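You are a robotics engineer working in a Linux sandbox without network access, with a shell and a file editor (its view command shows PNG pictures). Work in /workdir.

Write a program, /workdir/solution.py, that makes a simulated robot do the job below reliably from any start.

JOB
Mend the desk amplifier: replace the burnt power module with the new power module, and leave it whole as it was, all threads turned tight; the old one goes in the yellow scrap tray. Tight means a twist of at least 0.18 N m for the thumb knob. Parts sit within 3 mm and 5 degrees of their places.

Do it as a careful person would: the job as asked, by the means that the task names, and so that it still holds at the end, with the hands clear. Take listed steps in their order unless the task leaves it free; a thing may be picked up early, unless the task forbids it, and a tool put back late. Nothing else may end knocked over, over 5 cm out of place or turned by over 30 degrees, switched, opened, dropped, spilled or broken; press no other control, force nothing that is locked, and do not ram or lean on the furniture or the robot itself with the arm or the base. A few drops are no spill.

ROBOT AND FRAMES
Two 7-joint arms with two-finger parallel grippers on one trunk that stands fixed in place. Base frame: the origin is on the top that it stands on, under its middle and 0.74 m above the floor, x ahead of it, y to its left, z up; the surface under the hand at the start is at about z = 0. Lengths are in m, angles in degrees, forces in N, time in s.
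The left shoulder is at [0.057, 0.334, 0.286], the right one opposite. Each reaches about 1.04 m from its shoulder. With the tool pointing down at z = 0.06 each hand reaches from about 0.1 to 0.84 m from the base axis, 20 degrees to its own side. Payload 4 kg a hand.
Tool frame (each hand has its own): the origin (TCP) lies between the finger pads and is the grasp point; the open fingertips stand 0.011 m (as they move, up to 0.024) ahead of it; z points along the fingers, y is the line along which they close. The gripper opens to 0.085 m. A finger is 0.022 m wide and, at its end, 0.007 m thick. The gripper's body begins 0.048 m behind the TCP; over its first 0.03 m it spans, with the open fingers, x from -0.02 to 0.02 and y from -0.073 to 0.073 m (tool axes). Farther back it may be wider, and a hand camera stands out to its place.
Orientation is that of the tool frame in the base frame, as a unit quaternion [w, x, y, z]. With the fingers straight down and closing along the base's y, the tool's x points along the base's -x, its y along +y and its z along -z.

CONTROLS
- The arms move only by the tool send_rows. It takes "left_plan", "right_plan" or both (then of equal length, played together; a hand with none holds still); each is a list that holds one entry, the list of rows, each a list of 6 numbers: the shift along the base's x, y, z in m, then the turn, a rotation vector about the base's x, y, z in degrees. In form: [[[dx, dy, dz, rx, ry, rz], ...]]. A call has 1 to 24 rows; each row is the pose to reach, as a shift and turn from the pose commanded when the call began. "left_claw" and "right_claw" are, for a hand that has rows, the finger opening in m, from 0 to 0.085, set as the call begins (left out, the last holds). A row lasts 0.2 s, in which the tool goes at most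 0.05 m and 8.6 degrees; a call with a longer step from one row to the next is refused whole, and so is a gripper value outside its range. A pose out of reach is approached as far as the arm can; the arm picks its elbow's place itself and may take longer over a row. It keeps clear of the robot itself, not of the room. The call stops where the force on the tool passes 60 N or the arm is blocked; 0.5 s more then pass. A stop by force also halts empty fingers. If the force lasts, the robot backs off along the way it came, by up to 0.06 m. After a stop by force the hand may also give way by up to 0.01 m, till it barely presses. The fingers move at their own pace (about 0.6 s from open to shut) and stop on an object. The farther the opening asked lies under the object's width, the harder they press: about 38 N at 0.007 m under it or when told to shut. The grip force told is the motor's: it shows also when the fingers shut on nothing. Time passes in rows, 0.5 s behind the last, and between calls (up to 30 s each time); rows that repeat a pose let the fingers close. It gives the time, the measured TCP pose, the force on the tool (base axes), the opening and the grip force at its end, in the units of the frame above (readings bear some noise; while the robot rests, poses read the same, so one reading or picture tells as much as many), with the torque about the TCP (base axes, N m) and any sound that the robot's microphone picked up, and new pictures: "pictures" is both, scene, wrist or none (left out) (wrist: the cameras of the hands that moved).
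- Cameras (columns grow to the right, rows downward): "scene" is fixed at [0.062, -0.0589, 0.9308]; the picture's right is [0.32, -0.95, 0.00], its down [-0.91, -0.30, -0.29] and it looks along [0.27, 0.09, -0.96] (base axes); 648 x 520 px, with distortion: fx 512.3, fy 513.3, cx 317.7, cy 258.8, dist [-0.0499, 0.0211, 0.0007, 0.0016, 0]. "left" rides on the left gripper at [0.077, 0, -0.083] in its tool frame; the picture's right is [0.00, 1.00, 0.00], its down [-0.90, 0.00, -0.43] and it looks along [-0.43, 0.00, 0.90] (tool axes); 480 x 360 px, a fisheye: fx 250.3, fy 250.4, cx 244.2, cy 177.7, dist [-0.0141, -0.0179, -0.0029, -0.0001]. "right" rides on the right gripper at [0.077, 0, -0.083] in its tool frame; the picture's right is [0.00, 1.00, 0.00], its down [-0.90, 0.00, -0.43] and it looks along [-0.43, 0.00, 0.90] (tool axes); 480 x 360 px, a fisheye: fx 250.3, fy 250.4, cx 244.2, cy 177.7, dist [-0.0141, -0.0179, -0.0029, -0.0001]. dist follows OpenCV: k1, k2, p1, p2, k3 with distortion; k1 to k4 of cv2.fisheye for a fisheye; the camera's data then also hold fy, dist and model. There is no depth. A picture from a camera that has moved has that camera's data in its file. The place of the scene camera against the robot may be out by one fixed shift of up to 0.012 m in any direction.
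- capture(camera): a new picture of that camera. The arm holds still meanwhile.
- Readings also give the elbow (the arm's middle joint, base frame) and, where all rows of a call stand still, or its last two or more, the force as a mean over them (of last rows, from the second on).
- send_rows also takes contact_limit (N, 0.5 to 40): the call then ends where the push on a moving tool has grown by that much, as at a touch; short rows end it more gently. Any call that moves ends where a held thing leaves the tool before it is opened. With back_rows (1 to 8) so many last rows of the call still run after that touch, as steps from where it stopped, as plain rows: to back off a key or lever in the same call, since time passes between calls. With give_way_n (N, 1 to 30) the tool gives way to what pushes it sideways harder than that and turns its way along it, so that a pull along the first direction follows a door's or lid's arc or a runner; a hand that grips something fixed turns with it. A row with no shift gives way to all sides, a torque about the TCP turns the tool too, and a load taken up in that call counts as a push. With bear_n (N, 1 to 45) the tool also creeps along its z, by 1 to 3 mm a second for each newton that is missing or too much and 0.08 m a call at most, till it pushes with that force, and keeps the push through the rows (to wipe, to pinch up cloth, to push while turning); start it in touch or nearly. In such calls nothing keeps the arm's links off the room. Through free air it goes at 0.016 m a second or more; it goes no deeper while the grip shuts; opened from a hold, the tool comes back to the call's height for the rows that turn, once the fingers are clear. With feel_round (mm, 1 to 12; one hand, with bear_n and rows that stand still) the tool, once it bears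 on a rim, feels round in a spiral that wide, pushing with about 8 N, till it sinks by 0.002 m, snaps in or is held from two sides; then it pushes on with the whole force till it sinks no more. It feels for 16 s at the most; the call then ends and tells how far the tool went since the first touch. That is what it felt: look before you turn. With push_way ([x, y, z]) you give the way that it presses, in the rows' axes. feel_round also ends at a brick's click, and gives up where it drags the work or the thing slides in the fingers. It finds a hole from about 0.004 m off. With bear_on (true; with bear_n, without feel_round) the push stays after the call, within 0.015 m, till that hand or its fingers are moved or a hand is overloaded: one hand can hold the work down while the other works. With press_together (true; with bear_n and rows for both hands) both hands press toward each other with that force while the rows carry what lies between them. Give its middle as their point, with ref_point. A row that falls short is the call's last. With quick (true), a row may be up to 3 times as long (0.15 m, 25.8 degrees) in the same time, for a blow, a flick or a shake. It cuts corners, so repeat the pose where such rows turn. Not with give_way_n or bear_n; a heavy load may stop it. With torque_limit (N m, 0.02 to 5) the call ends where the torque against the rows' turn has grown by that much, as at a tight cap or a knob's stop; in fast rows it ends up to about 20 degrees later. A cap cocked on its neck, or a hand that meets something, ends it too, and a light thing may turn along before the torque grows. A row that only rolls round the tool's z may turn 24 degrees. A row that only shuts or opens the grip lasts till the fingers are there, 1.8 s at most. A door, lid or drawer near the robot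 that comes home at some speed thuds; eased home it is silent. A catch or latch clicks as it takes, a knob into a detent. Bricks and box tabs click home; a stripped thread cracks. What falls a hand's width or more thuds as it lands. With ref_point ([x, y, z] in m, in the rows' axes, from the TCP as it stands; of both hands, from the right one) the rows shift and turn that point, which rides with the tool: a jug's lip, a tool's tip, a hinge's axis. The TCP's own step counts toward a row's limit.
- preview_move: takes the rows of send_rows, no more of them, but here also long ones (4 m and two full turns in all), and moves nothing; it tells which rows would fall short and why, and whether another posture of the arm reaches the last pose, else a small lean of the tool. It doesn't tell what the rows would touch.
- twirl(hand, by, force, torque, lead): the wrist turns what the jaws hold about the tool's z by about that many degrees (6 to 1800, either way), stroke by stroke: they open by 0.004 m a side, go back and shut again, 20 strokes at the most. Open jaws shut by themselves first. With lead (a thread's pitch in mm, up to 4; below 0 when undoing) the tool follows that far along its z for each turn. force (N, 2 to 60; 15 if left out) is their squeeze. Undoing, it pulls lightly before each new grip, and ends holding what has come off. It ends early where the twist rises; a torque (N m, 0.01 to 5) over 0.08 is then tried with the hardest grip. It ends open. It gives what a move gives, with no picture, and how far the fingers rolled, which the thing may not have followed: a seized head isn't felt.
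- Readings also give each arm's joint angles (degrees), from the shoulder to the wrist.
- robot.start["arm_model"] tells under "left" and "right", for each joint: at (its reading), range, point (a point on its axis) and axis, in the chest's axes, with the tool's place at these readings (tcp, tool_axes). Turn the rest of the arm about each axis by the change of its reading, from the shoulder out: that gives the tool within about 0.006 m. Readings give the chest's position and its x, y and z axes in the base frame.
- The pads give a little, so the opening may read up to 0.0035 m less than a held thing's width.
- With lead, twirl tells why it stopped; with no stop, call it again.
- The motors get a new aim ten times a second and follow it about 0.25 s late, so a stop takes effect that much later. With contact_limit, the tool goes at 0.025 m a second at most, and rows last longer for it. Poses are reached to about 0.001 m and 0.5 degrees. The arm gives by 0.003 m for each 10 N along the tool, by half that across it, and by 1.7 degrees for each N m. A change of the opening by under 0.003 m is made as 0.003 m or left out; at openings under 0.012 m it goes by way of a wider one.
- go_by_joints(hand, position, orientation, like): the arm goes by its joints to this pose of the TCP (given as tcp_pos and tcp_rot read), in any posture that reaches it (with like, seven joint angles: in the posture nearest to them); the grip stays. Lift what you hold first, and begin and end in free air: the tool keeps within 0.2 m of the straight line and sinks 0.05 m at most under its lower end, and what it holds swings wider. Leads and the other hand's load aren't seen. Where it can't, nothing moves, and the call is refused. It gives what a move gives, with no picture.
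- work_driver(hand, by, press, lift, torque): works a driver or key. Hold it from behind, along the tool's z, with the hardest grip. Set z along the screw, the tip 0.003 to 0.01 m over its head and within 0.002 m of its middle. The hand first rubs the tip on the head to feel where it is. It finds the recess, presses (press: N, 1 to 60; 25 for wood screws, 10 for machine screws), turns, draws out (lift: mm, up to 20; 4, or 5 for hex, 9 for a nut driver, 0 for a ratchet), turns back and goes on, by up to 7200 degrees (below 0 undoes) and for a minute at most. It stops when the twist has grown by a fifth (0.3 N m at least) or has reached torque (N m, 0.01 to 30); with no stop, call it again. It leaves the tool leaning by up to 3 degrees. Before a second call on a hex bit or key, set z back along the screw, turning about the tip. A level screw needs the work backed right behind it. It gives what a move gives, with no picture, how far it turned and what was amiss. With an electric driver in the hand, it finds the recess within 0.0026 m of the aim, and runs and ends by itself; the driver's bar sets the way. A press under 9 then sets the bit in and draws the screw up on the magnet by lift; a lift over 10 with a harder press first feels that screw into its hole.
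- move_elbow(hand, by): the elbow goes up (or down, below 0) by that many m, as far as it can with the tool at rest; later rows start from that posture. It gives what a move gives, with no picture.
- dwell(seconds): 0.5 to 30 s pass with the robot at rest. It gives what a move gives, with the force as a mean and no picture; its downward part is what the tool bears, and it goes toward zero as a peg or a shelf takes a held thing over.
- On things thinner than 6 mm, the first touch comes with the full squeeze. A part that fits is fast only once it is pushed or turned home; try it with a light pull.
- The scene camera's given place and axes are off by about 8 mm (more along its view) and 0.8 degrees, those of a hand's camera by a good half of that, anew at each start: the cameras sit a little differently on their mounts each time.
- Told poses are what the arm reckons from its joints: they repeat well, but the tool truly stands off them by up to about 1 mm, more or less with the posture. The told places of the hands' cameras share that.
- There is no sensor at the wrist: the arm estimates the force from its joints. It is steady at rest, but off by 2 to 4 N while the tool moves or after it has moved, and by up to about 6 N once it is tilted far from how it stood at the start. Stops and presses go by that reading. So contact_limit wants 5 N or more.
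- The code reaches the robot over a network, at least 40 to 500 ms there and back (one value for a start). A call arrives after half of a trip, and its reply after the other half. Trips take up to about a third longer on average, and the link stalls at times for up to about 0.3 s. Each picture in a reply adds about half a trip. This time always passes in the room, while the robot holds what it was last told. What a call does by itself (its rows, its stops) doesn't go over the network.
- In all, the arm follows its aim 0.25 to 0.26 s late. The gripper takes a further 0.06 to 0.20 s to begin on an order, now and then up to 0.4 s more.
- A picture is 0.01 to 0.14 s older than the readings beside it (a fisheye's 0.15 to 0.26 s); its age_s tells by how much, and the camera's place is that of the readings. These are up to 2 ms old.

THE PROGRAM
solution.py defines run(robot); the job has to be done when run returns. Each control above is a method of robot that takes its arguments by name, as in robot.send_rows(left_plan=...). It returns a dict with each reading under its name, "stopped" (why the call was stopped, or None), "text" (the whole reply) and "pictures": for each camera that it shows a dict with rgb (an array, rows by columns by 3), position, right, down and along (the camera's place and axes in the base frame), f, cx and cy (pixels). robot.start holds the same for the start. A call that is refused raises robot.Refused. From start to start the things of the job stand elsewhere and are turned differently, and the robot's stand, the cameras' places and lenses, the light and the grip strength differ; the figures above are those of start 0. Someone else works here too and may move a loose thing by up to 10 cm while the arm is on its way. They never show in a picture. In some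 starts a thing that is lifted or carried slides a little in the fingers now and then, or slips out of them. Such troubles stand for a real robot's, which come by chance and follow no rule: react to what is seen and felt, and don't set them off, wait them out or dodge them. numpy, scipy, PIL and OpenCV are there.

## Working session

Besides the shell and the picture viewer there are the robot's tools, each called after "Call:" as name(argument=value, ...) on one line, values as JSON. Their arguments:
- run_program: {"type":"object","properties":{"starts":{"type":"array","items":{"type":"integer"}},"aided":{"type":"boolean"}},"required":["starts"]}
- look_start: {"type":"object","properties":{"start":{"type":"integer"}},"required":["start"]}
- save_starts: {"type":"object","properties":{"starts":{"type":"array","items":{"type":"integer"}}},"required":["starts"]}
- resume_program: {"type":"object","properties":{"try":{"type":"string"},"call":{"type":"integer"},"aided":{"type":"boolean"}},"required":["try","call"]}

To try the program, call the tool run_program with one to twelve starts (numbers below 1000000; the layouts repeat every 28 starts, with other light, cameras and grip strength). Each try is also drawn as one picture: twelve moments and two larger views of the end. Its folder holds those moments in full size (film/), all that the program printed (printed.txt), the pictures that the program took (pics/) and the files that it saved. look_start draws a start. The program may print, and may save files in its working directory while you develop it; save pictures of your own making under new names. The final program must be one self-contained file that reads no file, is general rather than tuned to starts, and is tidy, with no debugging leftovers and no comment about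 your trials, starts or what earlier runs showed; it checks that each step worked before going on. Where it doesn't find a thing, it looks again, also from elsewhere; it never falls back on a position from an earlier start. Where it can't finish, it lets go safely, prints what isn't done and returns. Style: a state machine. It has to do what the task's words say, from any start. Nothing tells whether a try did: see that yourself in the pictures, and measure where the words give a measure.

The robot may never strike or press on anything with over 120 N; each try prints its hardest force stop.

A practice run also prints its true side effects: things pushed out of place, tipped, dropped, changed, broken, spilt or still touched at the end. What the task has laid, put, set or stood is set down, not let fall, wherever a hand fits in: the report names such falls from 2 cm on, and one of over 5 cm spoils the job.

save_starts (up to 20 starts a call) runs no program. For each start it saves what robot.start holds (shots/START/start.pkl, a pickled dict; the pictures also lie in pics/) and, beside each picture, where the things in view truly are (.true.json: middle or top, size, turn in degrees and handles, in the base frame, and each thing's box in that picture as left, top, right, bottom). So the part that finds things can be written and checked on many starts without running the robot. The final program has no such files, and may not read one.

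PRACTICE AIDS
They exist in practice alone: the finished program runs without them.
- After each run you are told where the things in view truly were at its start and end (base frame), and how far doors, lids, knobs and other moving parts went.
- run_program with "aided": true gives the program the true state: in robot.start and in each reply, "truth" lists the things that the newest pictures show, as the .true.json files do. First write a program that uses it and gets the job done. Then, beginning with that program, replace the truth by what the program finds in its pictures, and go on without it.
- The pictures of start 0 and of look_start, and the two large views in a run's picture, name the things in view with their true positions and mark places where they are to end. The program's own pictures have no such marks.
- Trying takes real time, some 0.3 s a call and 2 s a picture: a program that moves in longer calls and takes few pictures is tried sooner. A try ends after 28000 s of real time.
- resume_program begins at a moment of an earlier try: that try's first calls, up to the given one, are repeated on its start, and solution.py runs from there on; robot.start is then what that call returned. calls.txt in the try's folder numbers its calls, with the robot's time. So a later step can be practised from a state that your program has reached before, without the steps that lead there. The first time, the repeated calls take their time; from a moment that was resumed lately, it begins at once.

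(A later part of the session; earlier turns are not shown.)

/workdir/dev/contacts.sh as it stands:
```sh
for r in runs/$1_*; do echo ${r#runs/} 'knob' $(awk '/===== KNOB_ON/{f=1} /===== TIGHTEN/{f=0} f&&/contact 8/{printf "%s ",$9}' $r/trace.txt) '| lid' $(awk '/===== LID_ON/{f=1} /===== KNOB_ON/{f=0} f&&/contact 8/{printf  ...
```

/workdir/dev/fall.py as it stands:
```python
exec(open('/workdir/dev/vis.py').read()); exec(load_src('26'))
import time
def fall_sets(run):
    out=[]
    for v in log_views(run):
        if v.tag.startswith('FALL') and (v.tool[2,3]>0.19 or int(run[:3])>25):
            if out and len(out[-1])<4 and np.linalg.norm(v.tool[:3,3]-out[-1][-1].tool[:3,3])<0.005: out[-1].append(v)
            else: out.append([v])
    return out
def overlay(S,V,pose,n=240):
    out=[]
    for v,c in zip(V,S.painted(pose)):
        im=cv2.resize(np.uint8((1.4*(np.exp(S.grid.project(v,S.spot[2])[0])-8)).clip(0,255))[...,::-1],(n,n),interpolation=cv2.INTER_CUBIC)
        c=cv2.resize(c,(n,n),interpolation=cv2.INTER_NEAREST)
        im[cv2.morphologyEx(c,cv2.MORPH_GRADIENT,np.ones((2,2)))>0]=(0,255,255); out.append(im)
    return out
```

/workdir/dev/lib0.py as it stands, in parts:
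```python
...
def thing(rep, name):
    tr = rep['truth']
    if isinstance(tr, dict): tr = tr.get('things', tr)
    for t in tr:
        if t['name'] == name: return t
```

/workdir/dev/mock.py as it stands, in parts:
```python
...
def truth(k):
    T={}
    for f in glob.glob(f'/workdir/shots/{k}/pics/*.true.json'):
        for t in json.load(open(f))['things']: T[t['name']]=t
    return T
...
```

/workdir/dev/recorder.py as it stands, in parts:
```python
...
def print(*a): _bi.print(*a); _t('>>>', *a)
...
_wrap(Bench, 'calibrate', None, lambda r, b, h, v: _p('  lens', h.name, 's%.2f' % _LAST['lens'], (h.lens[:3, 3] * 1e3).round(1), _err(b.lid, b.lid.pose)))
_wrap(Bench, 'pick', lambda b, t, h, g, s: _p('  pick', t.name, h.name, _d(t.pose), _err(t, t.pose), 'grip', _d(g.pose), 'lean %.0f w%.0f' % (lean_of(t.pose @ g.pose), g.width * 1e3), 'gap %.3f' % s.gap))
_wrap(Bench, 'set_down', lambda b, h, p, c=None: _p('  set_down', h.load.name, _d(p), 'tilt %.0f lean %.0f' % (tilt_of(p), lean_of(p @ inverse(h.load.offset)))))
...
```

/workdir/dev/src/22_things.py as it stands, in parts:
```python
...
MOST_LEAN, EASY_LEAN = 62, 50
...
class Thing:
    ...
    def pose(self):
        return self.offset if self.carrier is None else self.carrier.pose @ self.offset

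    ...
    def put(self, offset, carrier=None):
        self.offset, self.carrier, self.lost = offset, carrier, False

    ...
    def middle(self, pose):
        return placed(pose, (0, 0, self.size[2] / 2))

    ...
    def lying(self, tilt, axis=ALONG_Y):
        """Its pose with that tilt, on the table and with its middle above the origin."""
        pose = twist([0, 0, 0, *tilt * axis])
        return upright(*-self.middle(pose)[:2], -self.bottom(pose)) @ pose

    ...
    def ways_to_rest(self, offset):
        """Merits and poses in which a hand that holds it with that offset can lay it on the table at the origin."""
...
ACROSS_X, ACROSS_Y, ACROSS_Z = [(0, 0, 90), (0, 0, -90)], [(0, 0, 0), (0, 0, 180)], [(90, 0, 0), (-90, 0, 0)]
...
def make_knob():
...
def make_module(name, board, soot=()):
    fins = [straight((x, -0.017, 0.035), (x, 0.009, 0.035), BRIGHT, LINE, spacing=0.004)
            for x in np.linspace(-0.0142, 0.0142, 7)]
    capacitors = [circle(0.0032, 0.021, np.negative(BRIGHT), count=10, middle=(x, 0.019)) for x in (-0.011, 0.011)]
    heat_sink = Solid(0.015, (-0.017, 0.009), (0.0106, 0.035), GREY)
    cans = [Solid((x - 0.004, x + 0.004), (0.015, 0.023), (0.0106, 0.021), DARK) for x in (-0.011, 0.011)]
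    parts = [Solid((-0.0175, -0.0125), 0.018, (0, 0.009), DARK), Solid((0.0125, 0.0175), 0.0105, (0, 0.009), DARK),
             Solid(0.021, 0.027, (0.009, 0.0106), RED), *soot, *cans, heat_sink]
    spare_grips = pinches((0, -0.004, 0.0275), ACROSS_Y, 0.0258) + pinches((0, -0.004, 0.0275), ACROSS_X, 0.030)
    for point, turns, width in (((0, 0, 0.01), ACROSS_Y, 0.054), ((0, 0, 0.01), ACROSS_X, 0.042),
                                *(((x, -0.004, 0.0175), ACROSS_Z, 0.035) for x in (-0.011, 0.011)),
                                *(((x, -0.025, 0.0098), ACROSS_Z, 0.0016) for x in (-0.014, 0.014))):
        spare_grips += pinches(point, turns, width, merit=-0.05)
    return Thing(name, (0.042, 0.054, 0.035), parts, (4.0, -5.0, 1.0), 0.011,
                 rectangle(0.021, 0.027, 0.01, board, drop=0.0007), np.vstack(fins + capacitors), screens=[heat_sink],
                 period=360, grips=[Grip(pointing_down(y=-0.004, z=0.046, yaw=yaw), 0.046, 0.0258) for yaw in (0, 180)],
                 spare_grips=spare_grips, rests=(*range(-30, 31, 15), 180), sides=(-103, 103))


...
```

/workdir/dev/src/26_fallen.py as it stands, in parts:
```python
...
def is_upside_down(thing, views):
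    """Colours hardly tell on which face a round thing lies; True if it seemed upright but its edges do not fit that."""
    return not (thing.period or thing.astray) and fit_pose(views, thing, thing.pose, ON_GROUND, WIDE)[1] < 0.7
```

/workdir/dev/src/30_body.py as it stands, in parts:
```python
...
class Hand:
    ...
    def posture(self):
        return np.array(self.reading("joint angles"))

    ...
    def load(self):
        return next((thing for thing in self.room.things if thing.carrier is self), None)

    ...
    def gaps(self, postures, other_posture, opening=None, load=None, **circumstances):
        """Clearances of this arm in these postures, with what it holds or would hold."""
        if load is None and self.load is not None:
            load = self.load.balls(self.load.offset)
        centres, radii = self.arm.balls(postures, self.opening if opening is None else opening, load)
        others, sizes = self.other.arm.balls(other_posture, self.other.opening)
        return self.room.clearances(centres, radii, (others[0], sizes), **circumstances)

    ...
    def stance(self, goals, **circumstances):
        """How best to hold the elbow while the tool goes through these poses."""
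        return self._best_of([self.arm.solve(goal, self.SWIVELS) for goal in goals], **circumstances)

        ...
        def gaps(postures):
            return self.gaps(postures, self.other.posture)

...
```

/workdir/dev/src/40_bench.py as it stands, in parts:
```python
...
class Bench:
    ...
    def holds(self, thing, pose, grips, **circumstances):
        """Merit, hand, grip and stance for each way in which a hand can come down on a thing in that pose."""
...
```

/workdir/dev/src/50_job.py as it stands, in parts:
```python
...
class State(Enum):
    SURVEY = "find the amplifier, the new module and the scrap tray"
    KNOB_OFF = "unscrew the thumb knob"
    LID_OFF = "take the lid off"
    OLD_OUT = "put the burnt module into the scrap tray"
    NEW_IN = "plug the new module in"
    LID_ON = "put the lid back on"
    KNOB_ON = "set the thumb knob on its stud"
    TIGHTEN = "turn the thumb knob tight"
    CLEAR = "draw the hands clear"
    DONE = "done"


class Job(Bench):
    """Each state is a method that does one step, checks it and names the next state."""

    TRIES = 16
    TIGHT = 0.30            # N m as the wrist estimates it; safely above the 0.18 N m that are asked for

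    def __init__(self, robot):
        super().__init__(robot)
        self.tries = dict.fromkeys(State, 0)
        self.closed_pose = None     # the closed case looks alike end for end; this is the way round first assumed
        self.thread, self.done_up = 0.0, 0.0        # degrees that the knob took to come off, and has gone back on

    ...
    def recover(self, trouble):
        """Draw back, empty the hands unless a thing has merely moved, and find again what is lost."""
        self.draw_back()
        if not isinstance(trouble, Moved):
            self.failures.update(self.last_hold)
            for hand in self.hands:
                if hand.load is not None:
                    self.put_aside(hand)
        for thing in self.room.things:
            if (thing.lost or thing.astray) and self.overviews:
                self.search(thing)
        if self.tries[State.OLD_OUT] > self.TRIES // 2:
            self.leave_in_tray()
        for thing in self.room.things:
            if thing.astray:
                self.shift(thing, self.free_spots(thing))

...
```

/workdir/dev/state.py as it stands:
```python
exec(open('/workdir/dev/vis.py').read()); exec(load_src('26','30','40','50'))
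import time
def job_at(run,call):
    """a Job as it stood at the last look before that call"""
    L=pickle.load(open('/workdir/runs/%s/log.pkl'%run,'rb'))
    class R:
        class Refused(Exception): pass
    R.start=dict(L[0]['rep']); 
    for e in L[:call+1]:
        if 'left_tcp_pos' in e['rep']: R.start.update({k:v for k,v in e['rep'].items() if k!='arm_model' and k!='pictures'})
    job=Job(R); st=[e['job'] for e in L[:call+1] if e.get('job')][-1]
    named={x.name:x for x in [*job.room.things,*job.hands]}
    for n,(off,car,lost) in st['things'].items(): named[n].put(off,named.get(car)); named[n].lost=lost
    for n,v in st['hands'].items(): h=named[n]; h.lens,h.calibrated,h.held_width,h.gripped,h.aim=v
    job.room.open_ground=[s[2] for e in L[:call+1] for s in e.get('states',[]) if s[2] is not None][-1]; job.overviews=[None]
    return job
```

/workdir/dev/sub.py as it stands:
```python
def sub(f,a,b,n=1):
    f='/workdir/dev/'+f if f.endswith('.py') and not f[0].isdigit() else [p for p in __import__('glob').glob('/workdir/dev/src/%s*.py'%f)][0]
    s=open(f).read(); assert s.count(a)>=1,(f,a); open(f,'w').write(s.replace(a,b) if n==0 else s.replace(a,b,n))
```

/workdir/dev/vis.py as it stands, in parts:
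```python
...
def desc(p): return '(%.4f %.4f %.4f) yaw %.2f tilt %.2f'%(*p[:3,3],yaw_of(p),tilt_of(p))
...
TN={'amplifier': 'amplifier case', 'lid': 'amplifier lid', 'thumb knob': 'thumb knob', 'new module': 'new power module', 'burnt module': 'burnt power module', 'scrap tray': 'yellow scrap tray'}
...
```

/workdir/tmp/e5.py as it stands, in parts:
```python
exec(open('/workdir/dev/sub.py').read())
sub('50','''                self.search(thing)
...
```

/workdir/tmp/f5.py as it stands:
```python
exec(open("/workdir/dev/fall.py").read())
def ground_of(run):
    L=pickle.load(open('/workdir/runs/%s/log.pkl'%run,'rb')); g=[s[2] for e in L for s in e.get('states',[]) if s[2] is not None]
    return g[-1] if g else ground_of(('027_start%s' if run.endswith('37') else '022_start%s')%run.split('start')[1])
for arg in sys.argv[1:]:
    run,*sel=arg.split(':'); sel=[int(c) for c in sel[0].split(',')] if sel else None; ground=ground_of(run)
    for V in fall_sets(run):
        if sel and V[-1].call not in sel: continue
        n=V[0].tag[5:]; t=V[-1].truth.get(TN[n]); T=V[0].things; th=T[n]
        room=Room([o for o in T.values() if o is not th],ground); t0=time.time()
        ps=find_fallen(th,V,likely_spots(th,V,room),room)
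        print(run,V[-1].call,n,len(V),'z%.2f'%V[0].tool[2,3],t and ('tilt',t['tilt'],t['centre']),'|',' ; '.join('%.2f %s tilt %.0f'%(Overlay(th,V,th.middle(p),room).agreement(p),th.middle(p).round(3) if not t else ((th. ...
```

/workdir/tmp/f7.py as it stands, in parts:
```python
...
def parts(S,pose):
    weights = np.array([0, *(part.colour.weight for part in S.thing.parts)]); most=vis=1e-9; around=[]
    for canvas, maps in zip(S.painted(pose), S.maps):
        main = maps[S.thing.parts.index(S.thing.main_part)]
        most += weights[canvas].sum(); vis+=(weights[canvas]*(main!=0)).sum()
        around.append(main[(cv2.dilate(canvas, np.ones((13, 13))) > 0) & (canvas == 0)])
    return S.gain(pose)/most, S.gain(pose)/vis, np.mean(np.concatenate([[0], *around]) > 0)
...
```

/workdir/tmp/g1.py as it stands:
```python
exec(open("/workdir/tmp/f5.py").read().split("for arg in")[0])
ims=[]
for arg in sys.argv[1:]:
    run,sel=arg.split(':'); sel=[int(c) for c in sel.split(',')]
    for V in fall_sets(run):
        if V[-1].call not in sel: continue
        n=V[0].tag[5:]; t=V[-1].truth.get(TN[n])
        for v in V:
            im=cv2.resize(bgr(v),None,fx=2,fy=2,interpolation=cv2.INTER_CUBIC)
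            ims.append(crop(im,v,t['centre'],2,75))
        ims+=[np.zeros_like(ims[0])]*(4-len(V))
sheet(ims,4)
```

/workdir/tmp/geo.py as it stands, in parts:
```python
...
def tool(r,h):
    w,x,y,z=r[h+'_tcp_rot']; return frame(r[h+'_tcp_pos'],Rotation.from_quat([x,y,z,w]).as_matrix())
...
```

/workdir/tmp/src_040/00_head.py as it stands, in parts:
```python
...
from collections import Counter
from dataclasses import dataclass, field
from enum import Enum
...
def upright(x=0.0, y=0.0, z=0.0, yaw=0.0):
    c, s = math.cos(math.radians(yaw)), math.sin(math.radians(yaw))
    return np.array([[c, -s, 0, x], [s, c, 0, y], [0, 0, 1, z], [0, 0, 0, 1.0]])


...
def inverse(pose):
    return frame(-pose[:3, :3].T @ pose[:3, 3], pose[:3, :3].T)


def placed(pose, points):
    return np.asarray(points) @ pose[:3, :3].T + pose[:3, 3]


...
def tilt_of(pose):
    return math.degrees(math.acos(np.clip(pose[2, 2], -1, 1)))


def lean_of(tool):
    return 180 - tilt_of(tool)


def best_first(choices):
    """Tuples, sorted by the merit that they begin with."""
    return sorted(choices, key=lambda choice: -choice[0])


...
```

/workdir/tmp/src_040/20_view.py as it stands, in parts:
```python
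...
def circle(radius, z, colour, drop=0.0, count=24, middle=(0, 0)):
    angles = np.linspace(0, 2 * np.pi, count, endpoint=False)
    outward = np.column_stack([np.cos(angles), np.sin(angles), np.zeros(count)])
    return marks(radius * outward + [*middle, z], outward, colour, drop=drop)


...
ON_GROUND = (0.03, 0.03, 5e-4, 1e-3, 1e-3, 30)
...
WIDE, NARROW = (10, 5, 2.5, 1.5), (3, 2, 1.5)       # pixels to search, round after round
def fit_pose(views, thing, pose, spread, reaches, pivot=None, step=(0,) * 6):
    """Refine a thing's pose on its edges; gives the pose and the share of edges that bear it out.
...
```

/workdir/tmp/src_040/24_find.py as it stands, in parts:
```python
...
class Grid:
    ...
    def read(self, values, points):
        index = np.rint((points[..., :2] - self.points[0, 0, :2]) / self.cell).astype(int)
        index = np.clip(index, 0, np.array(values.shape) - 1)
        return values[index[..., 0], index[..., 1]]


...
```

```bash
cd /workdir; cat > tmp/u1.py <<'EOF'
exec(open("/workdir/dev/fall.py").read())
import dataclasses
runs=[os.path.basename(d) for d in sorted(glob.glob('/workdir/runs/0[2-4]*')) if os.path.exists(d+'/trace.txt') and 'fallen thumb knob' in open(d+'/trace.txt').read() and int(os.path.basename(d)[:3])>25]
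print(runs)
out=[]
for run in runs:
    try: sets=fall_sets(run)
    except Exception as e: print(run,'ERR',e); continue
    for V in sets:
        n=V[0].tag[5:]
        if n!='thumb knob': continue
        t=V[-1].truth.get(TN[n])
        if not t or t['tilt'] not in (0,180,179,1) or t['centre'][2]>0.009: continue
        if np.linalg.norm(V[0].tool[:2,3]-t['centre'][:2])>0.03 : continue
        out.append((run,V[-1].call,t,V))
pickle.dump([(r,c,t,[(v.rgb.astype(np.uint8),v.focal,v.centre,v.bend,v.gripper,v.tool,v.hand.lens) for v in V]) for r,c,t,V in out] if 0 else None,open('tmp/none.pkl','wb'))
k=make_knob()
up=dataclasses.replace(k,outline=circle(0.0139,0.0092,(-0.3,0.8,0.5),drop=0.0092,count=36))
FREE=(0.03,0.03,0.01,1e-3,1e-3,30)
for run,c,t,V in out:
    p=upright(t['centre'][0]+0.0005,t['centre'][1]-0.0005)
    a=[fit_pose(V,m,p,ON_GROUND,WIDE)[1] for m in (k,up)]
    f=[fit_pose(V,m,p,FREE,WIDE) for m in (k,up)]
    print(run,c,len(V),'z%.2f'%V[0].tool[2,3],'tilt',t['tilt'],'| %.2f %.2f  d %.2f'%(*a,a[1]-a[0]),'| free %.2f z%.1f  %.2f z%.1f d %.2f'%(f[0][1],f[0][0][2,3]*1e3,f[1][1],f[1][0][2,3]*1e3,f[1][1]-f[0][1]))
EOF
python3 tmp/u1.py
```

```text
['026_start29', '031_start29', '032_start29', '033_start29', '036_start29', '039_start1', '039_start11', '039_start2', '039_start20', '039_start7', '041_start12', '041_start13', '041_start14', '041_start17', '041_start21', '041_start22', '041_start24', '041_start25', '041_start7', '041_start9', '042_start12', '042_start18', '042_start21', '042_start22', '042_start26', '042_start3', '042_start5', '042_start7', '042_start9']
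026_start29 16 4 z0.15 tilt 180 | 0.68 1.00  d 0.32 | free 0.81 z-4.2  1.00 z0.3 d 0.19
031_start29 58 4 z0.20 tilt 0 | 0.98 0.86  d -0.12 | free 0.98 z0.0  0.95 z4.4 d -0.03
031_start29 66 4 z0.15 tilt 0 | 0.99 0.60  d -0.39 | free 0.99 z0.2  0.81 z4.7 d -0.18
031_start29 130 4 z0.20 tilt 0 | 0.98 0.85  d -0.13 | free 0.98 z-0.6  0.91 z3.7 d -0.08
031_start29 138 4 z0.15 tilt 0 | 0.98 0.62  d -0.36 | free 0.98 z-0.2  0.81 z4.5 d -0.17
031_start29 200 4 z0.20 tilt 0 | 1.00 0.91  d -0.09 | free 1.00 z-0.8  0.91 z3.7 d -0.09
031_start29 208 4 z0.15 tilt 0 | 0.99 0.56  d -0.43 | free 0.98 z0.3  0.81 z4.9 d -0.17
032_start29 18 4 z0.15 tilt 0 | 0.99 0.65  d -0.35 | free 0.99 z0.0  0.82 z4.5 d -0.17
033_start29 8 4 z0.20 tilt 0 | 0.98 0.95  d -0.03 | free 0.98 z-1.2  0.91 z3.2 d -0.07
033_start29 16 4 z0.15 tilt 0 | 0.98 0.68  d -0.30 | free 0.98 z-0.4  0.80 z4.2 d -0.18
036_start29 80 4 z0.20 tilt 0 | 0.97 0.80  d -0.17 | free 0.97 z0.0  0.95 z4.4 d -0.02
036_start29 88 4 z0.15 tilt 0 | 1.00 0.64  d -0.36 | free 1.00 z0.1  0.82 z4.7 d -0.18
039_start1 65 4 z0.20 tilt 180 | 0.85 0.98  d 0.13 | free 0.88 z-4.1  0.98 z0.5 d 0.10
039_start1 73 4 z0.15 tilt 180 | 0.61 1.00  d 0.39 | free 0.81 z-4.3  1.00 z0.2 d 0.19
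039_start1 92 4 z0.20 tilt 0 | 0.99 0.72  d -0.27 | free 1.00 z0.7  0.92 z4.8 d -0.08
039_start1 101 4 z0.15 tilt 0 | 0.93 0.55  d -0.38 | free 0.93 z0.4  0.77 z4.9 d -0.16
039_start11 344 4 z0.15 tilt 180 | 0.48 0.78  d 0.30 | free 0.59 z-4.3  0.78 z0.2 d 0.19
039_start11 352 4 z0.15 tilt 180 | 0.45 0.80  d 0.35 | free 0.62 z-4.6  0.80 z-0.2 d 0.18
039_start11 414 4 z0.16 tilt 180 | 0.51 0.82  d 0.31 | free 0.66 z-4.6  0.82 z-0.2 d 0.16
039_start11 440 4 z0.20 tilt 179 | 0.88 0.99  d 0.11 | free 0.89 z-3.9  0.99 z0.6 d 0.10
039_start11 451 4 z0.15 tilt 179 | 0.57 0.97  d 0.41 | free 0.80 z-4.5  0.97 z0.2 d 0.17
039_start11 510 4 z0.20 tilt 0 | 0.93 0.84  d -0.09 | free 0.93 z-0.6  0.93 z3.9 d 0.01
039_start11 521 4 z0.15 tilt 0 | 0.95 0.66  d -0.29 | free 0.95 z-0.5  0.82 z4.1 d -0.13
039_start2 204 4 z0.20 tilt 0 | 1.00 0.85  d -0.15 | free 1.00 z-0.4  0.89 z4.0 d -0.11
039_start2 212 4 z0.15 tilt 0 | 0.98 0.54  d -0.45 | free 0.98 z0.6  0.82 z5.1 d -0.17
039_start2 416 4 z0.15 tilt 0 | 0.95 0.56  d -0.39 | free 0.95 z0.2  0.81 z4.8 d -0.14
039_start20 369 4 z0.15 tilt 0 | 0.96 0.62  d -0.34 | free 0.96 z-0.1  0.82 z4.4 d -0.14
039_start7 58 4 z0.20 tilt 180 | 0.69 0.77  d 0.07 | free 0.70 z-3.4  0.77 z0.7 d 0.06
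039_start7 66 4 z0.28 tilt 180 | 0.65 0.71  d 0.07 | free 0.66 z-3.3  0.70 z0.8 d 0.04
039_start7 82 4 z0.15 tilt 180 | 0.51 0.72  d 0.22 | free 0.59 z-4.3  0.72 z0.1 d 0.14
039_start7 106 4 z0.15 tilt 180 | 0.44 0.70  d 0.26 | free 0.56 z-4.8  0.71 z-0.3 d 0.15
039_start7 160 4 z0.20 tilt 180 | 0.61 0.77  d 0.16 | free 0.70 z-4.2  0.77 z-0.2 d 0.07
039_start7 168 4 z0.28 tilt 180 | 0.57 0.67  d 0.09 | free 0.61 z-4.2  0.67 z0.1 d 0.06
039_start7 184 4 z0.15 tilt 180 | 0.47 0.72  d 0.26 | free 0.59 z-4.5  0.73 z-0.1 d 0.14
039_start7 208 4 z0.15 tilt 180 | 0.46 0.71  d 0.25 | free 0.54 z-4.3  0.71 z0.3 d 0.17
039_start7 216 4 z0.15 tilt 180 | 0.47 0.73  d 0.26 | free 0.56 z-4.3  0.73 z0.2 d 0.17
041_start12 68 4 z0.20 tilt 0 | 0.97 0.76  d -0.21 | free 0.97 z0.1  0.91 z4.5 d -0.06
041_start12 76 4 z0.15 tilt 0 | 0.98 0.57  d -0.41 | free 0.98 z0.0  0.80 z4.5 d -0.18
041_start13 64 4 z0.20 tilt 0 | 0.93 0.89  d -0.04 | free 0.93 z-0.8  0.90 z3.6 d -0.03
041_start13 72 4 z0.15 tilt 0 | 0.97 0.64  d -0.34 | free 0.97 z0.0  0.82 z4.5 d -0.15
041_start14 281 4 z0.20 tilt 0 | 0.99 0.84  d -0.15 | free 0.99 z-1.0  0.93 z3.0 d -0.06
041_start14 289 4 z0.15 tilt 0 | 0.98 0.69  d -0.29 | free 0.98 z-0.1  0.82 z4.2 d -0.16
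041_start17 247 4 z0.15 tilt 0 | 0.98 0.56  d -0.42 | free 0.98 z0.2  0.81 z4.8 d -0.17
041_start21 66 4 z0.20 tilt 0 | 1.00 0.91  d -0.09 | free 1.00 z-0.5  0.91 z3.9 d -0.09
041_start21 74 4 z0.15 tilt 0 | 0.99 0.61  d -0.38 | free 0.99 z-0.1  0.81 z4.4 d -0.18
041_start22 89 4 z0.20 tilt 0 | 0.98 0.77  d -0.21 | free 0.99 z0.3  0.90 z4.7 d -0.09
041_start22 97 4 z0.15 tilt 0 | 0.97 0.64  d -0.33 | free 0.97 z-0.4  0.81 z4.1 d -0.16
041_start24 91 4 z0.20 tilt 0 | 0.99 0.79  d -0.20 | free 0.99 z-0.2  0.91 z4.1 d -0.09
041_start24 99 4 z0.15 tilt 0 | 0.95 0.60  d -0.35 | free 0.95 z-0.3  0.78 z4.2 d -0.17
041_start25 65 4 z0.20 tilt 0 | 1.00 0.87  d -0.13 | free 1.00 z-0.4  0.91 z4.0 d -0.09
041_start25 73 4 z0.15 tilt 0 | 1.00 0.60  d -0.40 | free 1.00 z-0.2  0.82 z4.4 d -0.18
041_start25 304 4 z0.20 tilt 0 | 0.97 0.81  d -0.16 | free 0.97 z-0.3  0.90 z4.2 d -0.08
041_start25 312 4 z0.15 tilt 0 | 0.97 0.72  d -0.25 | free 0.97 z-0.8  0.84 z3.8 d -0.14
042_start12 73 4 z0.15 tilt 180 | 0.57 0.87  d 0.30 | free 0.72 z-3.7  0.88 z0.7 d 0.16
042_start18 333 4 z0.20 tilt 0 | 0.96 0.86  d -0.10 | free 0.96 z-0.8  0.93 z3.6 d -0.04
042_start18 341 4 z0.15 tilt 0 | 0.99 0.66  d -0.34 | free 1.00 z-0.8  0.80 z3.8 d -0.20
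042_start21 66 4 z0.20 tilt 0 | 1.00 0.91  d -0.09 | free 0.99 z-0.6  0.91 z3.7 d -0.09
042_start21 74 4 z0.15 tilt 0 | 0.99 0.68  d -0.31 | free 0.99 z-0.3  0.81 z4.3 d -0.18
042_start21 484 4 z0.15 tilt 180 | 0.70 0.92  d 0.22 | free 0.75 z-3.4  0.92 z1.1 d 0.17
042_start21 584 4 z0.20 tilt 180 | 0.80 1.00  d 0.20 | free 0.90 z-4.3  1.00 z-0.0 d 0.10
042_start21 592 4 z0.15 tilt 180 | 0.72 1.00  d 0.28 | free 0.83 z-4.0  1.00 z0.5 d 0.17
042_start21 697 4 z0.20 tilt 180 | 0.86 1.00  d 0.14 | free 0.92 z-3.7  1.00 z0.7 d 0.08
042_start21 705 4 z0.15 tilt 180 | 0.74 1.00  d 0.26 | free 0.83 z-3.7  1.00 z0.9 d 0.17
042_start21 813 4 z0.20 tilt 180 | 0.81 0.97  d 0.16 | free 0.87 z-4.1  0.97 z0.4 d 0.10
042_start21 821 4 z0.15 tilt 180 | 0.66 0.97  d 0.31 | free 0.82 z-4.1  0.97 z0.4 d 0.15
042_start21 883 4 z0.20 tilt 0 | 0.99 0.80  d -0.19 | free 0.99 z-0.3  0.90 z4.2 d -0.09
042_start21 891 4 z0.15 tilt 0 | 0.98 0.64  d -0.34 | free 0.98 z-0.1  0.83 z4.3 d -0.15
042_start22 91 4 z0.20 tilt 0 | 0.99 0.83  d -0.16 | free 0.99 z-0.3  0.89 z4.2 d -0.10
042_start22 99 4 z0.15 tilt 0 | 0.98 0.59  d -0.40 | free 0.98 z0.4  0.82 z4.7 d -0.16
042_start22 519 4 z0.20 tilt 0 | 0.82 0.72  d -0.10 | free 0.82 z-0.8  0.74 z3.2 d -0.08
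042_start22 527 4 z0.15 tilt 0 | 0.79 0.56  d -0.22 | free 0.79 z0.2  0.67 z4.0 d -0.12
042_start26 92 4 z0.20 tilt 0 | 0.99 0.87  d -0.12 | free 0.99 z-0.6  0.90 z3.8 d -0.10
042_start26 100 4 z0.15 tilt 0 | 0.97 0.62  d -0.34 | free 0.97 z-0.3  0.79 z4.2 d -0.18
042_start3 65 4 z0.20 tilt 0 | 1.00 0.86  d -0.14 | free 1.00 z-0.6  0.90 z3.8 d -0.10
042_start3 73 4 z0.15 tilt 0 | 1.00 0.64  d -0.36 | free 1.00 z-0.4  0.83 z4.2 d -0.17
042_start5 60 4 z0.20 tilt 0 | 0.95 0.78  d -0.17 | free 0.95 z-0.4  0.89 z4.1 d -0.06
042_start5 68 4 z0.15 tilt 0 | 0.97 0.61  d -0.36 | free 0.97 z-0.2  0.83 z4.4 d -0.15
042_start5 245 4 z0.15 tilt 180 | 0.56 0.99  d 0.43 | free 0.82 z-4.3  0.99 z0.3 d 0.17
042_start5 270 4 z0.20 tilt 179 | 0.58 0.91  d 0.33 | free 0.78 z-5.1  0.92 z-0.5 d 0.14
042_start5 278 4 z0.15 tilt 179 | 0.52 0.96  d 0.44 | free 0.80 z-4.3  0.96 z0.3 d 0.16
042_start5 340 4 z0.20 tilt 180 | 0.78 0.94  d 0.16 | free 0.87 z-4.4  0.94 z-0.0 d 0.07
042_start5 348 4 z0.15 tilt 180 | 0.57 1.00  d 0.43 | free 0.83 z-4.2  1.00 z0.3 d 0.17
042_start5 404 4 z0.20 tilt 0 | 0.94 0.79  d -0.16 | free 0.94 z-0.2  0.92 z4.3 d -0.03
042_start5 412 4 z0.15 tilt 0 | 0.97 0.59  d -0.39 | free 0.97 z-0.3  0.81 z4.3 d -0.17
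042_start7 89 4 z0.20 tilt 0 | 0.98 0.88  d -0.11 | free 0.99 z-0.6  0.91 z3.7 d -0.08
042_start7 97 4 z0.15 tilt 0 | 0.96 0.66  d -0.30 | free 0.96 z-0.2  0.81 z4.3 d -0.15
042_start9 318 4 z0.20 tilt 0 | 0.97 0.81  d -0.16 | free 0.97 z0.2  0.94 z4.4 d -0.03
042_start9 326 4 z0.15 tilt 0 | 0.99 0.56  d -0.43 | free 0.98 z0.5  0.81 z5.0 d -0.18
```

```bash
cd /workdir; python3 - <<'EOF'
exec(open('/workdir/dev/sub.py').read())
sub('26','''    """Colours hardly tell on which face a round thing lies; True if it seemed upright but its edges do not fit that."""
    return not (thing.period or thing.astray) and fit_pose(views, thing, thing.pose, ON_GROUND, WIDE)[1] < 0.7
''','''    """Colours hardly tell on which face a round thing lies; True if it seemed upright but its rim is on the table."""
    if thing.period or thing.astray:
        return False
    upturned = replace(thing, outline=thing.outline.copy())
    upturned.outline[:, 2] -= thing.parts[-1].low[2]
    supports = [fit_pose(views, model, thing.pose, ON_GROUND, WIDE)[1] for model in (thing, upturned)]
    return supports[1] > supports[0]
''')
sub('00','from dataclasses import dataclass, field','from dataclasses import dataclass, field, replace')
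EOF
cat > tmp/r1.py <<'EOF'
exec(open('/workdir/dev/state.py').read())
import glob
for d in sorted(glob.glob('/workdir/runs/0[34]*')):
    if not os.path.exists(d+'/trace.txt') or 'REFUSED' not in open(d+'/trace.txt').read(): continue
    run=os.path.basename(d); L=pickle.load(open(d+'/log.pkl','rb')); cur=None
    for i,e in enumerate(L):
        if 'left_tcp_pos' in e['rep']: cur=e['rep']
        if 'refused' in e['rep'] and e['call']=='go_by_joints':
            h=e['kw']['hand']; last = i+1>=len(L) or 'refused' not in L[i+1]['rep']
            try: job=job_at(run,i)
            except Exception as x: print(run,i,'noj'); continue
            H=[x for x in job.hands if x.name==h][0]; a=np.array(cur[h+'_joint angles']); b=np.array(e['kw']['like'])
            g=H.gaps(np.linspace(a,b,12),H.other.posture)
            print(run,i,h,'LAST' if last else '',a.round(0),b.round(0),'tcp',np.round(e['kw']['position'],3),'own gaps',(g[:,2]*1e3).round(0)[[0,3,6,9,11]],e['rep']['refused'][:25])
    del L
EOF
timeout 550 python3 tmp/r1.py > tmp/r1.txt; wc -l tmp/r1.txt; cut -c1-230 tmp/r1.txt | head -90
```

```text
55 tmp/r1.txt
037_start44 220 right LAST [ 18.  16.  10. 102.  -3.  62. 165.] [  2. -25.  -0.  70.  -0.  70. 166.] tcp [ 0.385 -0.317  0.759] own gaps [63. 63. 63. 63. 63.] it found no way there; no
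039_start1 284 left LAST [ 47.  30. -22. 117.  62.  13. -61.] [ 91.  55. -12.  85.  71.  80.  39.] tcp [ 0.249 -0.208  0.142] own gaps [63. 63. 63. 27. 20.] it found no way there; no
039_start5 157 left LAST [ 70.  64.  -1.  54. -21. 109. -25.] [ 48.  60. -12.  75. -37.  86. 140.] tcp [ 0.134 -0.144  0.127] own gaps [50. 63. 63. 63. 63.] it found no way there; no
039_start8 182 right LAST [ -2.  59. -39.  97.   2.  83. 142.] [ 23.  29.   0. 138. -45.  57. -12.] tcp [ 0.113 -0.106  0.142] own gaps [63. 63. 63. 46. 49.] it found no way there; no
041_start22 147 right LAST [ 27.   8.  -2. 103.  -8.  66. -84.] [ 56.  40.   0. 136. -16.  63. -71.] tcp [ 0.021 -0.253  0.134] own gaps [63. 63. 63. 42. 10.] it found no way there; no
041_start22 149 right LAST [ 42.  24.   0. 119. -12.  65. -77.] [ 56.  40.   0. 136. -16.  63. -71.] tcp [ 0.021 -0.253  0.134] own gaps [63. 63. 53. 24. 10.] it found no way there; no
041_start22 151 right LAST [ 49.  31.   0. 128. -14.  64. -74.] [ 56.  40.   0. 136. -16.  63. -71.] tcp [ 0.021 -0.253  0.134] own gaps [59. 41. 27. 16. 10.] it found no way there; no
041_start22 177 right LAST [ 148.   23.   46.  137.  -13.   57. -113.] [  56.   22.   40.  136.  -10.   74. -109.] tcp [ 0.096 -0.282  0.187] own gaps [  2.  21.   3.  -9. -14.] it found no way there; no
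041_start22 179 right  [ 101.   22.   42.  136.  -11.   66. -111.] [  56.   22.   40.  136.  -10.   74. -109.] tcp [ 0.096 -0.282  0.187] own gaps [  7.  -2.  -7. -11. -14.] it found no way there; no
041_start22 180 right  [ 101.   22.   42.  136.  -11.   66. -111.] [  79.   22.   41.  136.  -11.   70. -110.] tcp [ 0.09  -0.264  0.171] own gaps [ 7.  2. -2. -5. -7.] it found no way there; no
041_start22 181 right LAST [ 101.   22.   42.  136.  -11.   66. -111.] [  90.   22.   42.  136.  -11.   68. -110.] tcp [ 0.084 -0.254  0.163] own gaps [ 7.  5.  2.  0. -1.] it found no way there; no
041_start25 285 right LAST [ 77.  18.  -4. 128.   2.  49.   0.] [  29.   63.   58.  124.  -60.  108. -161.] tcp [ 0.284 -0.153  0.116] own gaps [63. 63. 63. 63. 63.] it found no way there; no
042_start2 163 left LAST [  19.   15.   26.   99.  -13.   76. -152.] [  37.   55.   51.  128.  -25.   82. -143.] tcp [0.138 0.283 0.127] own gaps [63. 63. 63. 57. 10.] it found no way there; no
042_start2 165 left LAST [  28.   35.   39.  114.  -19.   79. -147.] [  37.   55.   51.  128.  -25.   82. -143.] tcp [0.138 0.283 0.127] own gaps [63. 63. 63. 34. 10.] it found no way there; no
042_start2 167 left LAST [  33.   45.   45.  121.  -22.   81. -145.] [  37.   55.   51.  128.  -25.   82. -143.] tcp [0.138 0.283 0.127] own gaps [63. 57. 40. 22. 10.] it found no way there; no
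042_start2 182 left LAST [  19.   15.   25.   99.  -13.   76. -144.] [  37.   56.   51.  127.  -26.   82. -143.] tcp [0.141 0.283 0.121] own gaps [63. 63. 63. 63. 15.] it found no way there; no
042_start2 184 left LAST [  28.   36.   38.  113.  -20.   79. -144.] [  37.   56.   51.  127.  -26.   82. -143.] tcp [0.141 0.283 0.121] own gaps [63. 63. 63. 39. 15.] it found no way there; no
042_start2 186 left LAST [  33.   46.   45.  120.  -23.   80. -143.] [  37.   56.   51.  127.  -26.   82. -143.] tcp [0.141 0.283 0.121] own gaps [63. 62. 45. 27. 15.] it found no way there; no
042_start2 202 left LAST [  19.   14.   25.  100.  -12.   76. -143.] [  38.   54.   52.  128.  -24.   82. -143.] tcp [0.134 0.283 0.134] own gaps [63. 63. 63. 52.  8.] it found no way there; no
042_start2 204 left LAST [  29.   34.   39.  114.  -18.   79. -143.] [  38.   54.   52.  128.  -24.   82. -143.] tcp [0.134 0.283 0.134] own gaps [63. 63. 60. 31.  8.] it found no way there; no
042_start2 206 left LAST [  34.   44.   46.  121.  -22.   81. -143.] [  38.   54.   52.  128.  -24.   82. -143.] tcp [0.134 0.283 0.134] own gaps [63. 52. 37. 19.  8.] it found no way there; no
042_start2 221 left LAST [  23.   10.   30.  103.  -13.   72. -143.] [  46.   45.   62.  135.  -27.   73. -142.] tcp [0.14  0.283 0.126] own gaps [63. 63. 63. 46. 14.] it found no way there; no
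042_start2 223 left LAST [  35.   27.   46.  119.  -20.   72. -142.] [  46.   45.   62.  135.  -27.   73. -142.] tcp [0.14  0.283 0.126] own gaps [63. 63. 53. 32. 14.] it found no way there; no
042_start2 225 left LAST [  40.   36.   54.  127.  -24.   73. -142.] [  46.   45.   62.  135.  -27.   73. -142.] tcp [0.14  0.283 0.126] own gaps [57. 45. 35. 26. 14.] it found no way there; no
042_start2 240 left LAST [  6.   3.   3. 102.  -5.  65. -72.] [  4.  31.   0. 134.  -9.  60.  -3.] tcp [0.14  0.283 0.126] own gaps [63. 63. 63. 63. 14.] it found no way there; no
042_start2 242 left LAST [  2.  17.  -1. 118.  -6.  62. -38.] [  4.  31.   0. 134.  -9.  60.  -3.] tcp [0.14  0.283 0.126] own gaps [63. 63. 63. 43. 14.] it found no way there; no
042_start2 244 left LAST [  4.  24.   0. 126.  -8.  61. -21.] [  4.  31.   0. 134.  -9.  60.  -3.] tcp [0.14  0.283 0.126] own gaps [63. 63. 50. 28. 14.] it found no way there; no
042_start2 261 left LAST [  4.   2.   1. 102.  -4.  65. -12.] [  4.  30.   0. 135.  -9.  61.  -3.] tcp [0.135 0.283 0.131] own gaps [63. 63. 63. 63.  9.] it found no way there; no
042_start2 263 left LAST [  3.  16.   0. 118.  -7.  63.  -7.] [  4.  30.   0. 135.  -9.  61.  -3.] tcp [0.135 0.283 0.131] own gaps [63. 63. 63. 40.  9.] it found no way there; no
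042_start2 265 left LAST [  3.  23.  -1. 127.  -7.  62.  -6.] [  4.  30.   0. 135.  -9.  61.  -3.] tcp [0.135 0.283 0.131] own gaps [63. 63. 48. 24.  9.] it found no way there; no
042_start2 280 right LAST [ 80.  43.  13.  68.  -9.  70. 109.] [ 65.  71.   0.  32. -38. 101. 123.] tcp [0.14  0.283 0.126] own gaps [42. 19.  7.  8.  6.] it found no way there; no
042_start2 282 right LAST [ 71.  57.   2.  50. -20.  85. 114.] [ 65.  71.   0.  32. -38. 101. 123.] tcp [0.14  0.283 0.126] own gaps [ 8.  6.  7. 11.  6.] it found no way there; no
042_start2 284 right LAST [ 68.  64.  -0.  41. -28.  93. 118.] [ 65.  71.   0.  32. -38. 101. 123.] tcp [0.14  0.283 0.126] own gaps [ 6.  8. 10.  8.  6.] it found no way there; no
042_start2 286 right LAST [ 66.  68.  -3.  37. -30.  96. 120.] [ 65.  71.   0.  32. -38. 101. 123.] tcp [0.14  0.283 0.126] own gaps [ 9. 10.  9.  7.  6.] it found no way there; no
042_start2 300 left LAST [ 22.   9.  28. 103. -13.  71. -75.] [  47.   44.   63.  136.  -26.   74. -143.] tcp [0.135 0.283 0.131] own gaps [63. 63. 63. 38.  8.] it found no way there; no
042_start2 302 left LAST [  35.   26.   46.  120.  -20.   72. -109.] [  47.   44.   63.  136.  -26.   74. -143.] tcp [0.135 0.283 0.131] own gaps [63. 63. 47. 23.  8.] it found no way there; no
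042_start2 304 left LAST [  41.   35.   54.  128.  -23.   73. -126.] [  47.   44.   63.  136.  -26.   74. -143.] tcp [0.135 0.283 0.131] own gaps [52. 38. 26. 18.  8.] it found no way there; no
042_start2 319 left LAST [  20.   15.   25.   99.  -12.   76. -135.] [  37.   55.   51.  128.  -25.   82. -143.] tcp [0.138 0.283 0.127] own gaps [63. 63. 63. 57. 11.] it found no way there; no
042_start2 321 left LAST [  29.   35.   38.  114.  -18.   79. -140.] [  37.   55.   51.  128.  -25.   82. -143.] tcp [0.138 0.283 0.127] own gaps [63. 63. 63. 34. 11.] it found no way there; no
042_start2 323 left LAST [  33.   45.   46.  121.  -22.   80. -141.] [  37.   55.   51.  128.  -25.   82. -143.] tcp [0.138 0.283 0.127] own gaps [63. 57. 41. 22. 10.] it found no way there; no
042_start2 338 left LAST [  19.   15.   25.   99.  -13.   76. -142.] [  37.   56.   51.  127.  -26.   82. -143.] tcp [0.141 0.283 0.121] own gaps [63. 63. 63. 62. 15.] it found no way there; no
042_start2 340 left LAST [  28.   36.   38.  113.  -19.   79. -142.] [  37.   56.   51.  127.  -26.   82. -143.] tcp [0.141 0.283 0.121] own gaps [63. 63. 63. 39. 15.] it found no way there; no
042_start2 342 left LAST [  33.   46.   45.  120.  -22.   80. -143.] [  37.   56.   51.  127.  -26.   82. -143.] tcp [0.141 0.283 0.121] own gaps [63. 62. 45. 26. 15.] it found no way there; no
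042_start2 359 left LAST [  11.    0.   -1.  102.   -0.   78. -142.] [ 108.   38.   52.  136.   -8.   61. -142.] tcp [0.126 0.27  0.132] own gaps [63. 63. 63. 48.  8.] it found no way there; no
042_start2 361 left LAST [  59.   19.   25.  119.   -4.   69. -143.] [ 108.   38.   52.  136.   -8.   61. -142.] tcp [0.126 0.27  0.132] own gaps [63. 63. 57. 30.  8.] it found no way there; no
042_start2 363 left LAST [  84.   28.   38.  128.   -6.   65. -142.] [ 108.   38.   52.  136.   -8.   61. -142.] tcp [0.126 0.27  0.132] own gaps [62. 48. 35. 19.  8.] it found no way there; no
042_start2 365 left LAST [  96.   33.   45.  132.   -7.   63. -142.] [ 108.   38.   52.  136.   -8.   61. -142.] tcp [0.126 0.27  0.132] own gaps [37. 30. 22. 14.  8.] it found no way there; no
042_start2 381 left LAST [  19.   14.   25.   99.  -12.   76. -143.] [  39.   54.   52.  128.  -24.   82. -143.] tcp [0.134 0.283 0.134] own gaps [63. 63. 63. 53.  7.] it found no way there; no
042_start2 383 left LAST [  30.   34.   39.  114.  -18.   79. -143.] [  39.   54.   52.  128.  -24.   82. -143.] tcp [0.134 0.283 0.134] own gaps [63. 63. 59. 31.  7.] it found no way there; no
042_start2 385 left LAST [  34.   44.   46.  121.  -21.   81. -143.] [  39.   54.   52.  128.  -24.   82. -143.] tcp [0.134 0.283 0.134] own gaps [63. 53. 37. 19.  7.] it found no way there; no
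042_start2 398 right LAST [ 61.  56.  -9.  63. -12.  91. -23.] [ 65.  72.   0.  32. -38. 101. -57.] tcp [0.14  0.283 0.126] own gaps [63. 63. 46. 18.  6.] it found no way there; no
042_start2 400 right LAST [ 63.  64.  -5.  48. -24.  96. -41.] [ 65.  72.   0.  32. -38. 101. -57.] tcp [0.14  0.283 0.126] own gaps [50. 36. 22. 12.  6.] it found no way there; no
042_start2 402 right LAST [ 64.  68.  -3.  39. -31.  99. -49.] [ 65.  72.   0.  32. -38. 101. -57.] tcp [0.14  0.283 0.126] own gaps [25. 19. 13.  9.  6.] it found no way there; no
042_start2 404 right LAST [ 64.  70.  -3.  36. -33. 100. -54.] [ 65.  72.   0.  32. -38. 101. -57.] tcp [0.14  0.283 0.126] own gaps [14. 12. 10.  7.  6.] it found no way there; no
042_start21 867 right LAST [ 62.  40. -37.  87.  26.  62.  29.] [  71.   68.  -56.  102.   90.  112. -163.] tcp [0.221 0.12  0.114] own gaps [21. 59. 61. 58. 39.] it found no way there; no
```

```bash
cd /workdir; python3 tmp/g1.py 042_start12:279 && cat > tmp/r2.py <<'EOF'
exec(open('/workdir/dev/state.py').read())
job=job_at('042_start12',287); th=job.new
print(desc(inverse(job.case.pose)@th.pose), (inverse(job.case.pose)@th.pose).round(3), placed(inverse(job.case.pose),th.middle(th.pose)))
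res=[]
for grip in th.spare_grips:
    goal=th.pose@grip.pose
    if lean_of(goal)<MOST_LEAN:
        for hand in job.hands:
            s=hand.stance([goal],opening=grip.opening,closely=True)
            if s.posture is not None: res.append((s.gap,hand.name,grip.width,lean_of(goal),hand.gaps(s.posture[None],hand.other.parked_posture,opening=grip.opening,closely=True).round(3)))
for r in sorted(res,key=lambda r:-r[0])[:12]: print(r)
EOF
python3 tmp/r2.py
```

```text
(0.0336 0.0143 0.0464) yaw 2.39 tilt 158.21 [[-0.928 -0.042  0.371  0.034]
 [-0.051  0.999 -0.014  0.014]
 [-0.37  -0.032 -0.929  0.046]
 [ 0.     0.     0.     1.   ]] [0.0401 0.014  0.0301]
(np.float64(0.00576840855115211), 'left', 0.042, 21.78689749344383, array([[0.251, 0.343, 0.051, 0.006, 0.081]]))
(np.float64(0.005768408551151852), 'right', 0.042, 21.78689749344383, array([[0.38 , 0.24 , 0.051, 0.006, 0.081]]))
(np.float64(0.005768408551151808), 'right', 0.042, 21.78689749344383, array([[0.38 , 0.24 , 0.063, 0.006, 0.111]]))
(np.float64(0.00576840855115163), 'left', 0.042, 21.78689749344383, array([[0.228, 0.334, 0.063, 0.006, 0.111]]))
(np.float64(0.0049075993631975305), 'right', 0.042, 27.29839827561358, array([[0.432, 0.22 , 0.063, 0.005, 0.089]]))
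(np.float64(0.004907599363197402), 'right', 0.042, 27.29839827561355, array([[0.421, 0.22 , 0.063, 0.005, 0.098]]))
(np.float64(0.004907599363197288), 'left', 0.042, 27.29839827561358, array([[0.249, 0.315, 0.063, 0.005, 0.089]]))
(np.float64(0.004907599363197255), 'left', 0.042, 27.29839827561355, array([[0.316, 0.335, 0.063, 0.005, 0.099]]))
(np.float64(0.004471258782868006), 'right', 0.042, 27.29839827561358, array([[0.437, 0.218, 0.063, 0.004, 0.082]]))
(np.float64(0.004471258782867673), 'right', 0.042, 27.29839827561355, array([[0.425, 0.218, 0.063, 0.004, 0.091]]))
(np.float64(0.0044712587828676315), 'left', 0.042, 27.29839827561355, array([[0.317, 0.33 , 0.063, 0.004, 0.091]]))
(np.float64(0.004471258782867479), 'left', 0.042, 27.29839827561358, array([[0.251, 0.31 , 0.063, 0.004, 0.082]]))
```

View /workdir/tmp/m1.png

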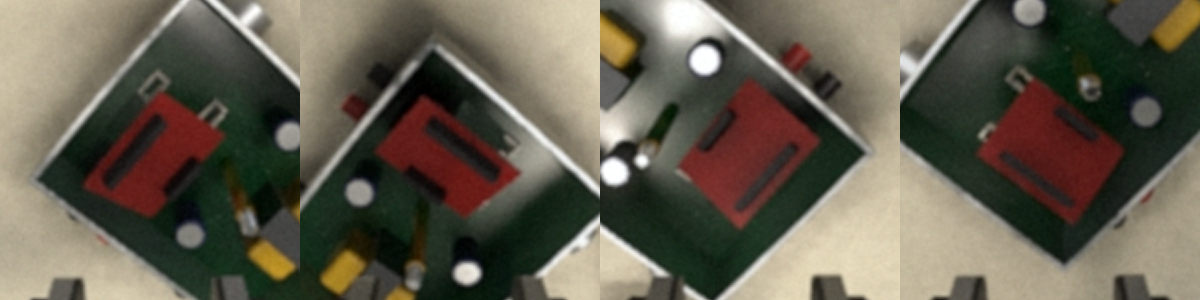

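```bash
cd /workdir; python3 - <<'EOF'
exec(open('/workdir/dev/sub.py').read())
sub('22','''                                *(((x, -0.004, 0.0175), ACROSS_Z, 0.035) for x in (-0.011, 0.011)),
''','''                                *(((x, 0, 0.003), ACROSS_X, 0.005) for x in (-0.015, 0.015)),
                                *(((x, -0.004, 0.0175), ACROSS_Z, 0.035) for x in (-0.011, 0.011)),
''')
sub('50','''            self.failures.update(self.last_hold)
''','''            self.failures.update(self.last_hold * (4 if isinstance(trouble, Refusal) else 1))
''')
sub('50','TRIES = 16','TRIES = 24')
EOF
cat > tmp/r3.py <<'EOF'
exec(open('/workdir/dev/state.py').read())
def show(job,th):
    t0=time.time()
    moves=[(merit+way[0],hand,grip,stance,way) for merit,hand,grip,stance in job.holds(th,th.pose,th.spare_grips,closely=True) for way in th.ways_to_rest(inverse(grip.pose))]
    print(len(moves),'%.1fs'%(time.time()-t0))
    for m,h,g,s,w in best_first(moves)[:8]: print('%.3f'%m,h.name,g.width,'lean %.0f'%lean_of(th.pose@g.pose),'gap %.4f'%s.gap,'rest tilt %.0f'%tilt_of(w[1]),s.posture.round(0))
job=job_at('042_start12',287); show(job,job.new)
job=job_at('042_start2',170); job.new.put(upright(0.1249,0.2815,0,7)@job.new.lying(180)); show(job,job.new)
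EOF
python3 tmp/r3.py; grep -l "_restore" tmp/*.py | head; 
```

```text
16 4.0s
-0.452 left 0.005 lean 22 gap 0.0075 rest tilt 180 [ 56.  23.   0. 117. -34.  40.  10.]
-0.453 left 0.005 lean 22 gap 0.0075 rest tilt 180 [ 60.  23.   0. 115. -33.  41.   4.]
-0.453 left 0.005 lean 22 gap 0.0075 rest tilt 180 [ 21.  35. -56. 114.  15.  36. 139.]
-0.453 left 0.005 lean 22 gap 0.0075 rest tilt 180 [ 17.  35. -56. 116.  14.  35. 143.]
-0.456 right 0.005 lean 22 gap 0.0075 rest tilt 180 [ 60.  28.   0. 109.  -6.  65.  84.]
-0.456 right 0.005 lean 22 gap 0.0075 rest tilt 180 [ 61.  24.   0. 113.  -6.  65.  84.]
-0.466 right 0.005 lean 22 gap 0.0075 rest tilt 180 [ 60.  28.   0. 109.  -6.  65. -96.]
-0.466 right 0.005 lean 22 gap 0.0075 rest tilt 180 [ 61.  24.   0. 113.  -6.  65. -96.]
33 3.8s
-0.275 left 0.054 lean 60 gap 0.0100 rest tilt 103 [  37.   55.   51.  128.  -25.   82. -143.]
-0.281 left 0.054 lean 60 gap 0.0100 rest tilt 103 [  37.   56.   51.  127.  -26.   82. -143.]
-0.293 left 0.054 lean 60 gap 0.0073 rest tilt 103 [  38.   54.   52.  128.  -24.   82. -143.]
-0.293 left 0.054 lean 45 gap 0.0100 rest tilt 103 [  46.   45.   62.  135.  -27.   73. -142.]
-0.295 left 0.054 lean 45 gap 0.0100 rest tilt 103 [  4.  31.   0. 134.  -9.  60.  -3.]
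-0.297 left 0.054 lean 45 gap 0.0087 rest tilt 103 [  47.   44.   63.  136.  -27.   74. -143.]
-0.299 left 0.054 lean 45 gap 0.0087 rest tilt 103 [  4.  30.   0. 135.  -9.  61.  -3.]
-0.520 left 0.005 lean 45 gap 0.0078 rest tilt 180 [ 68.  27.   0. 134.  12.  64.   5.]
tmp/a.py
tmp/s1.py
tmp/x1.py
```

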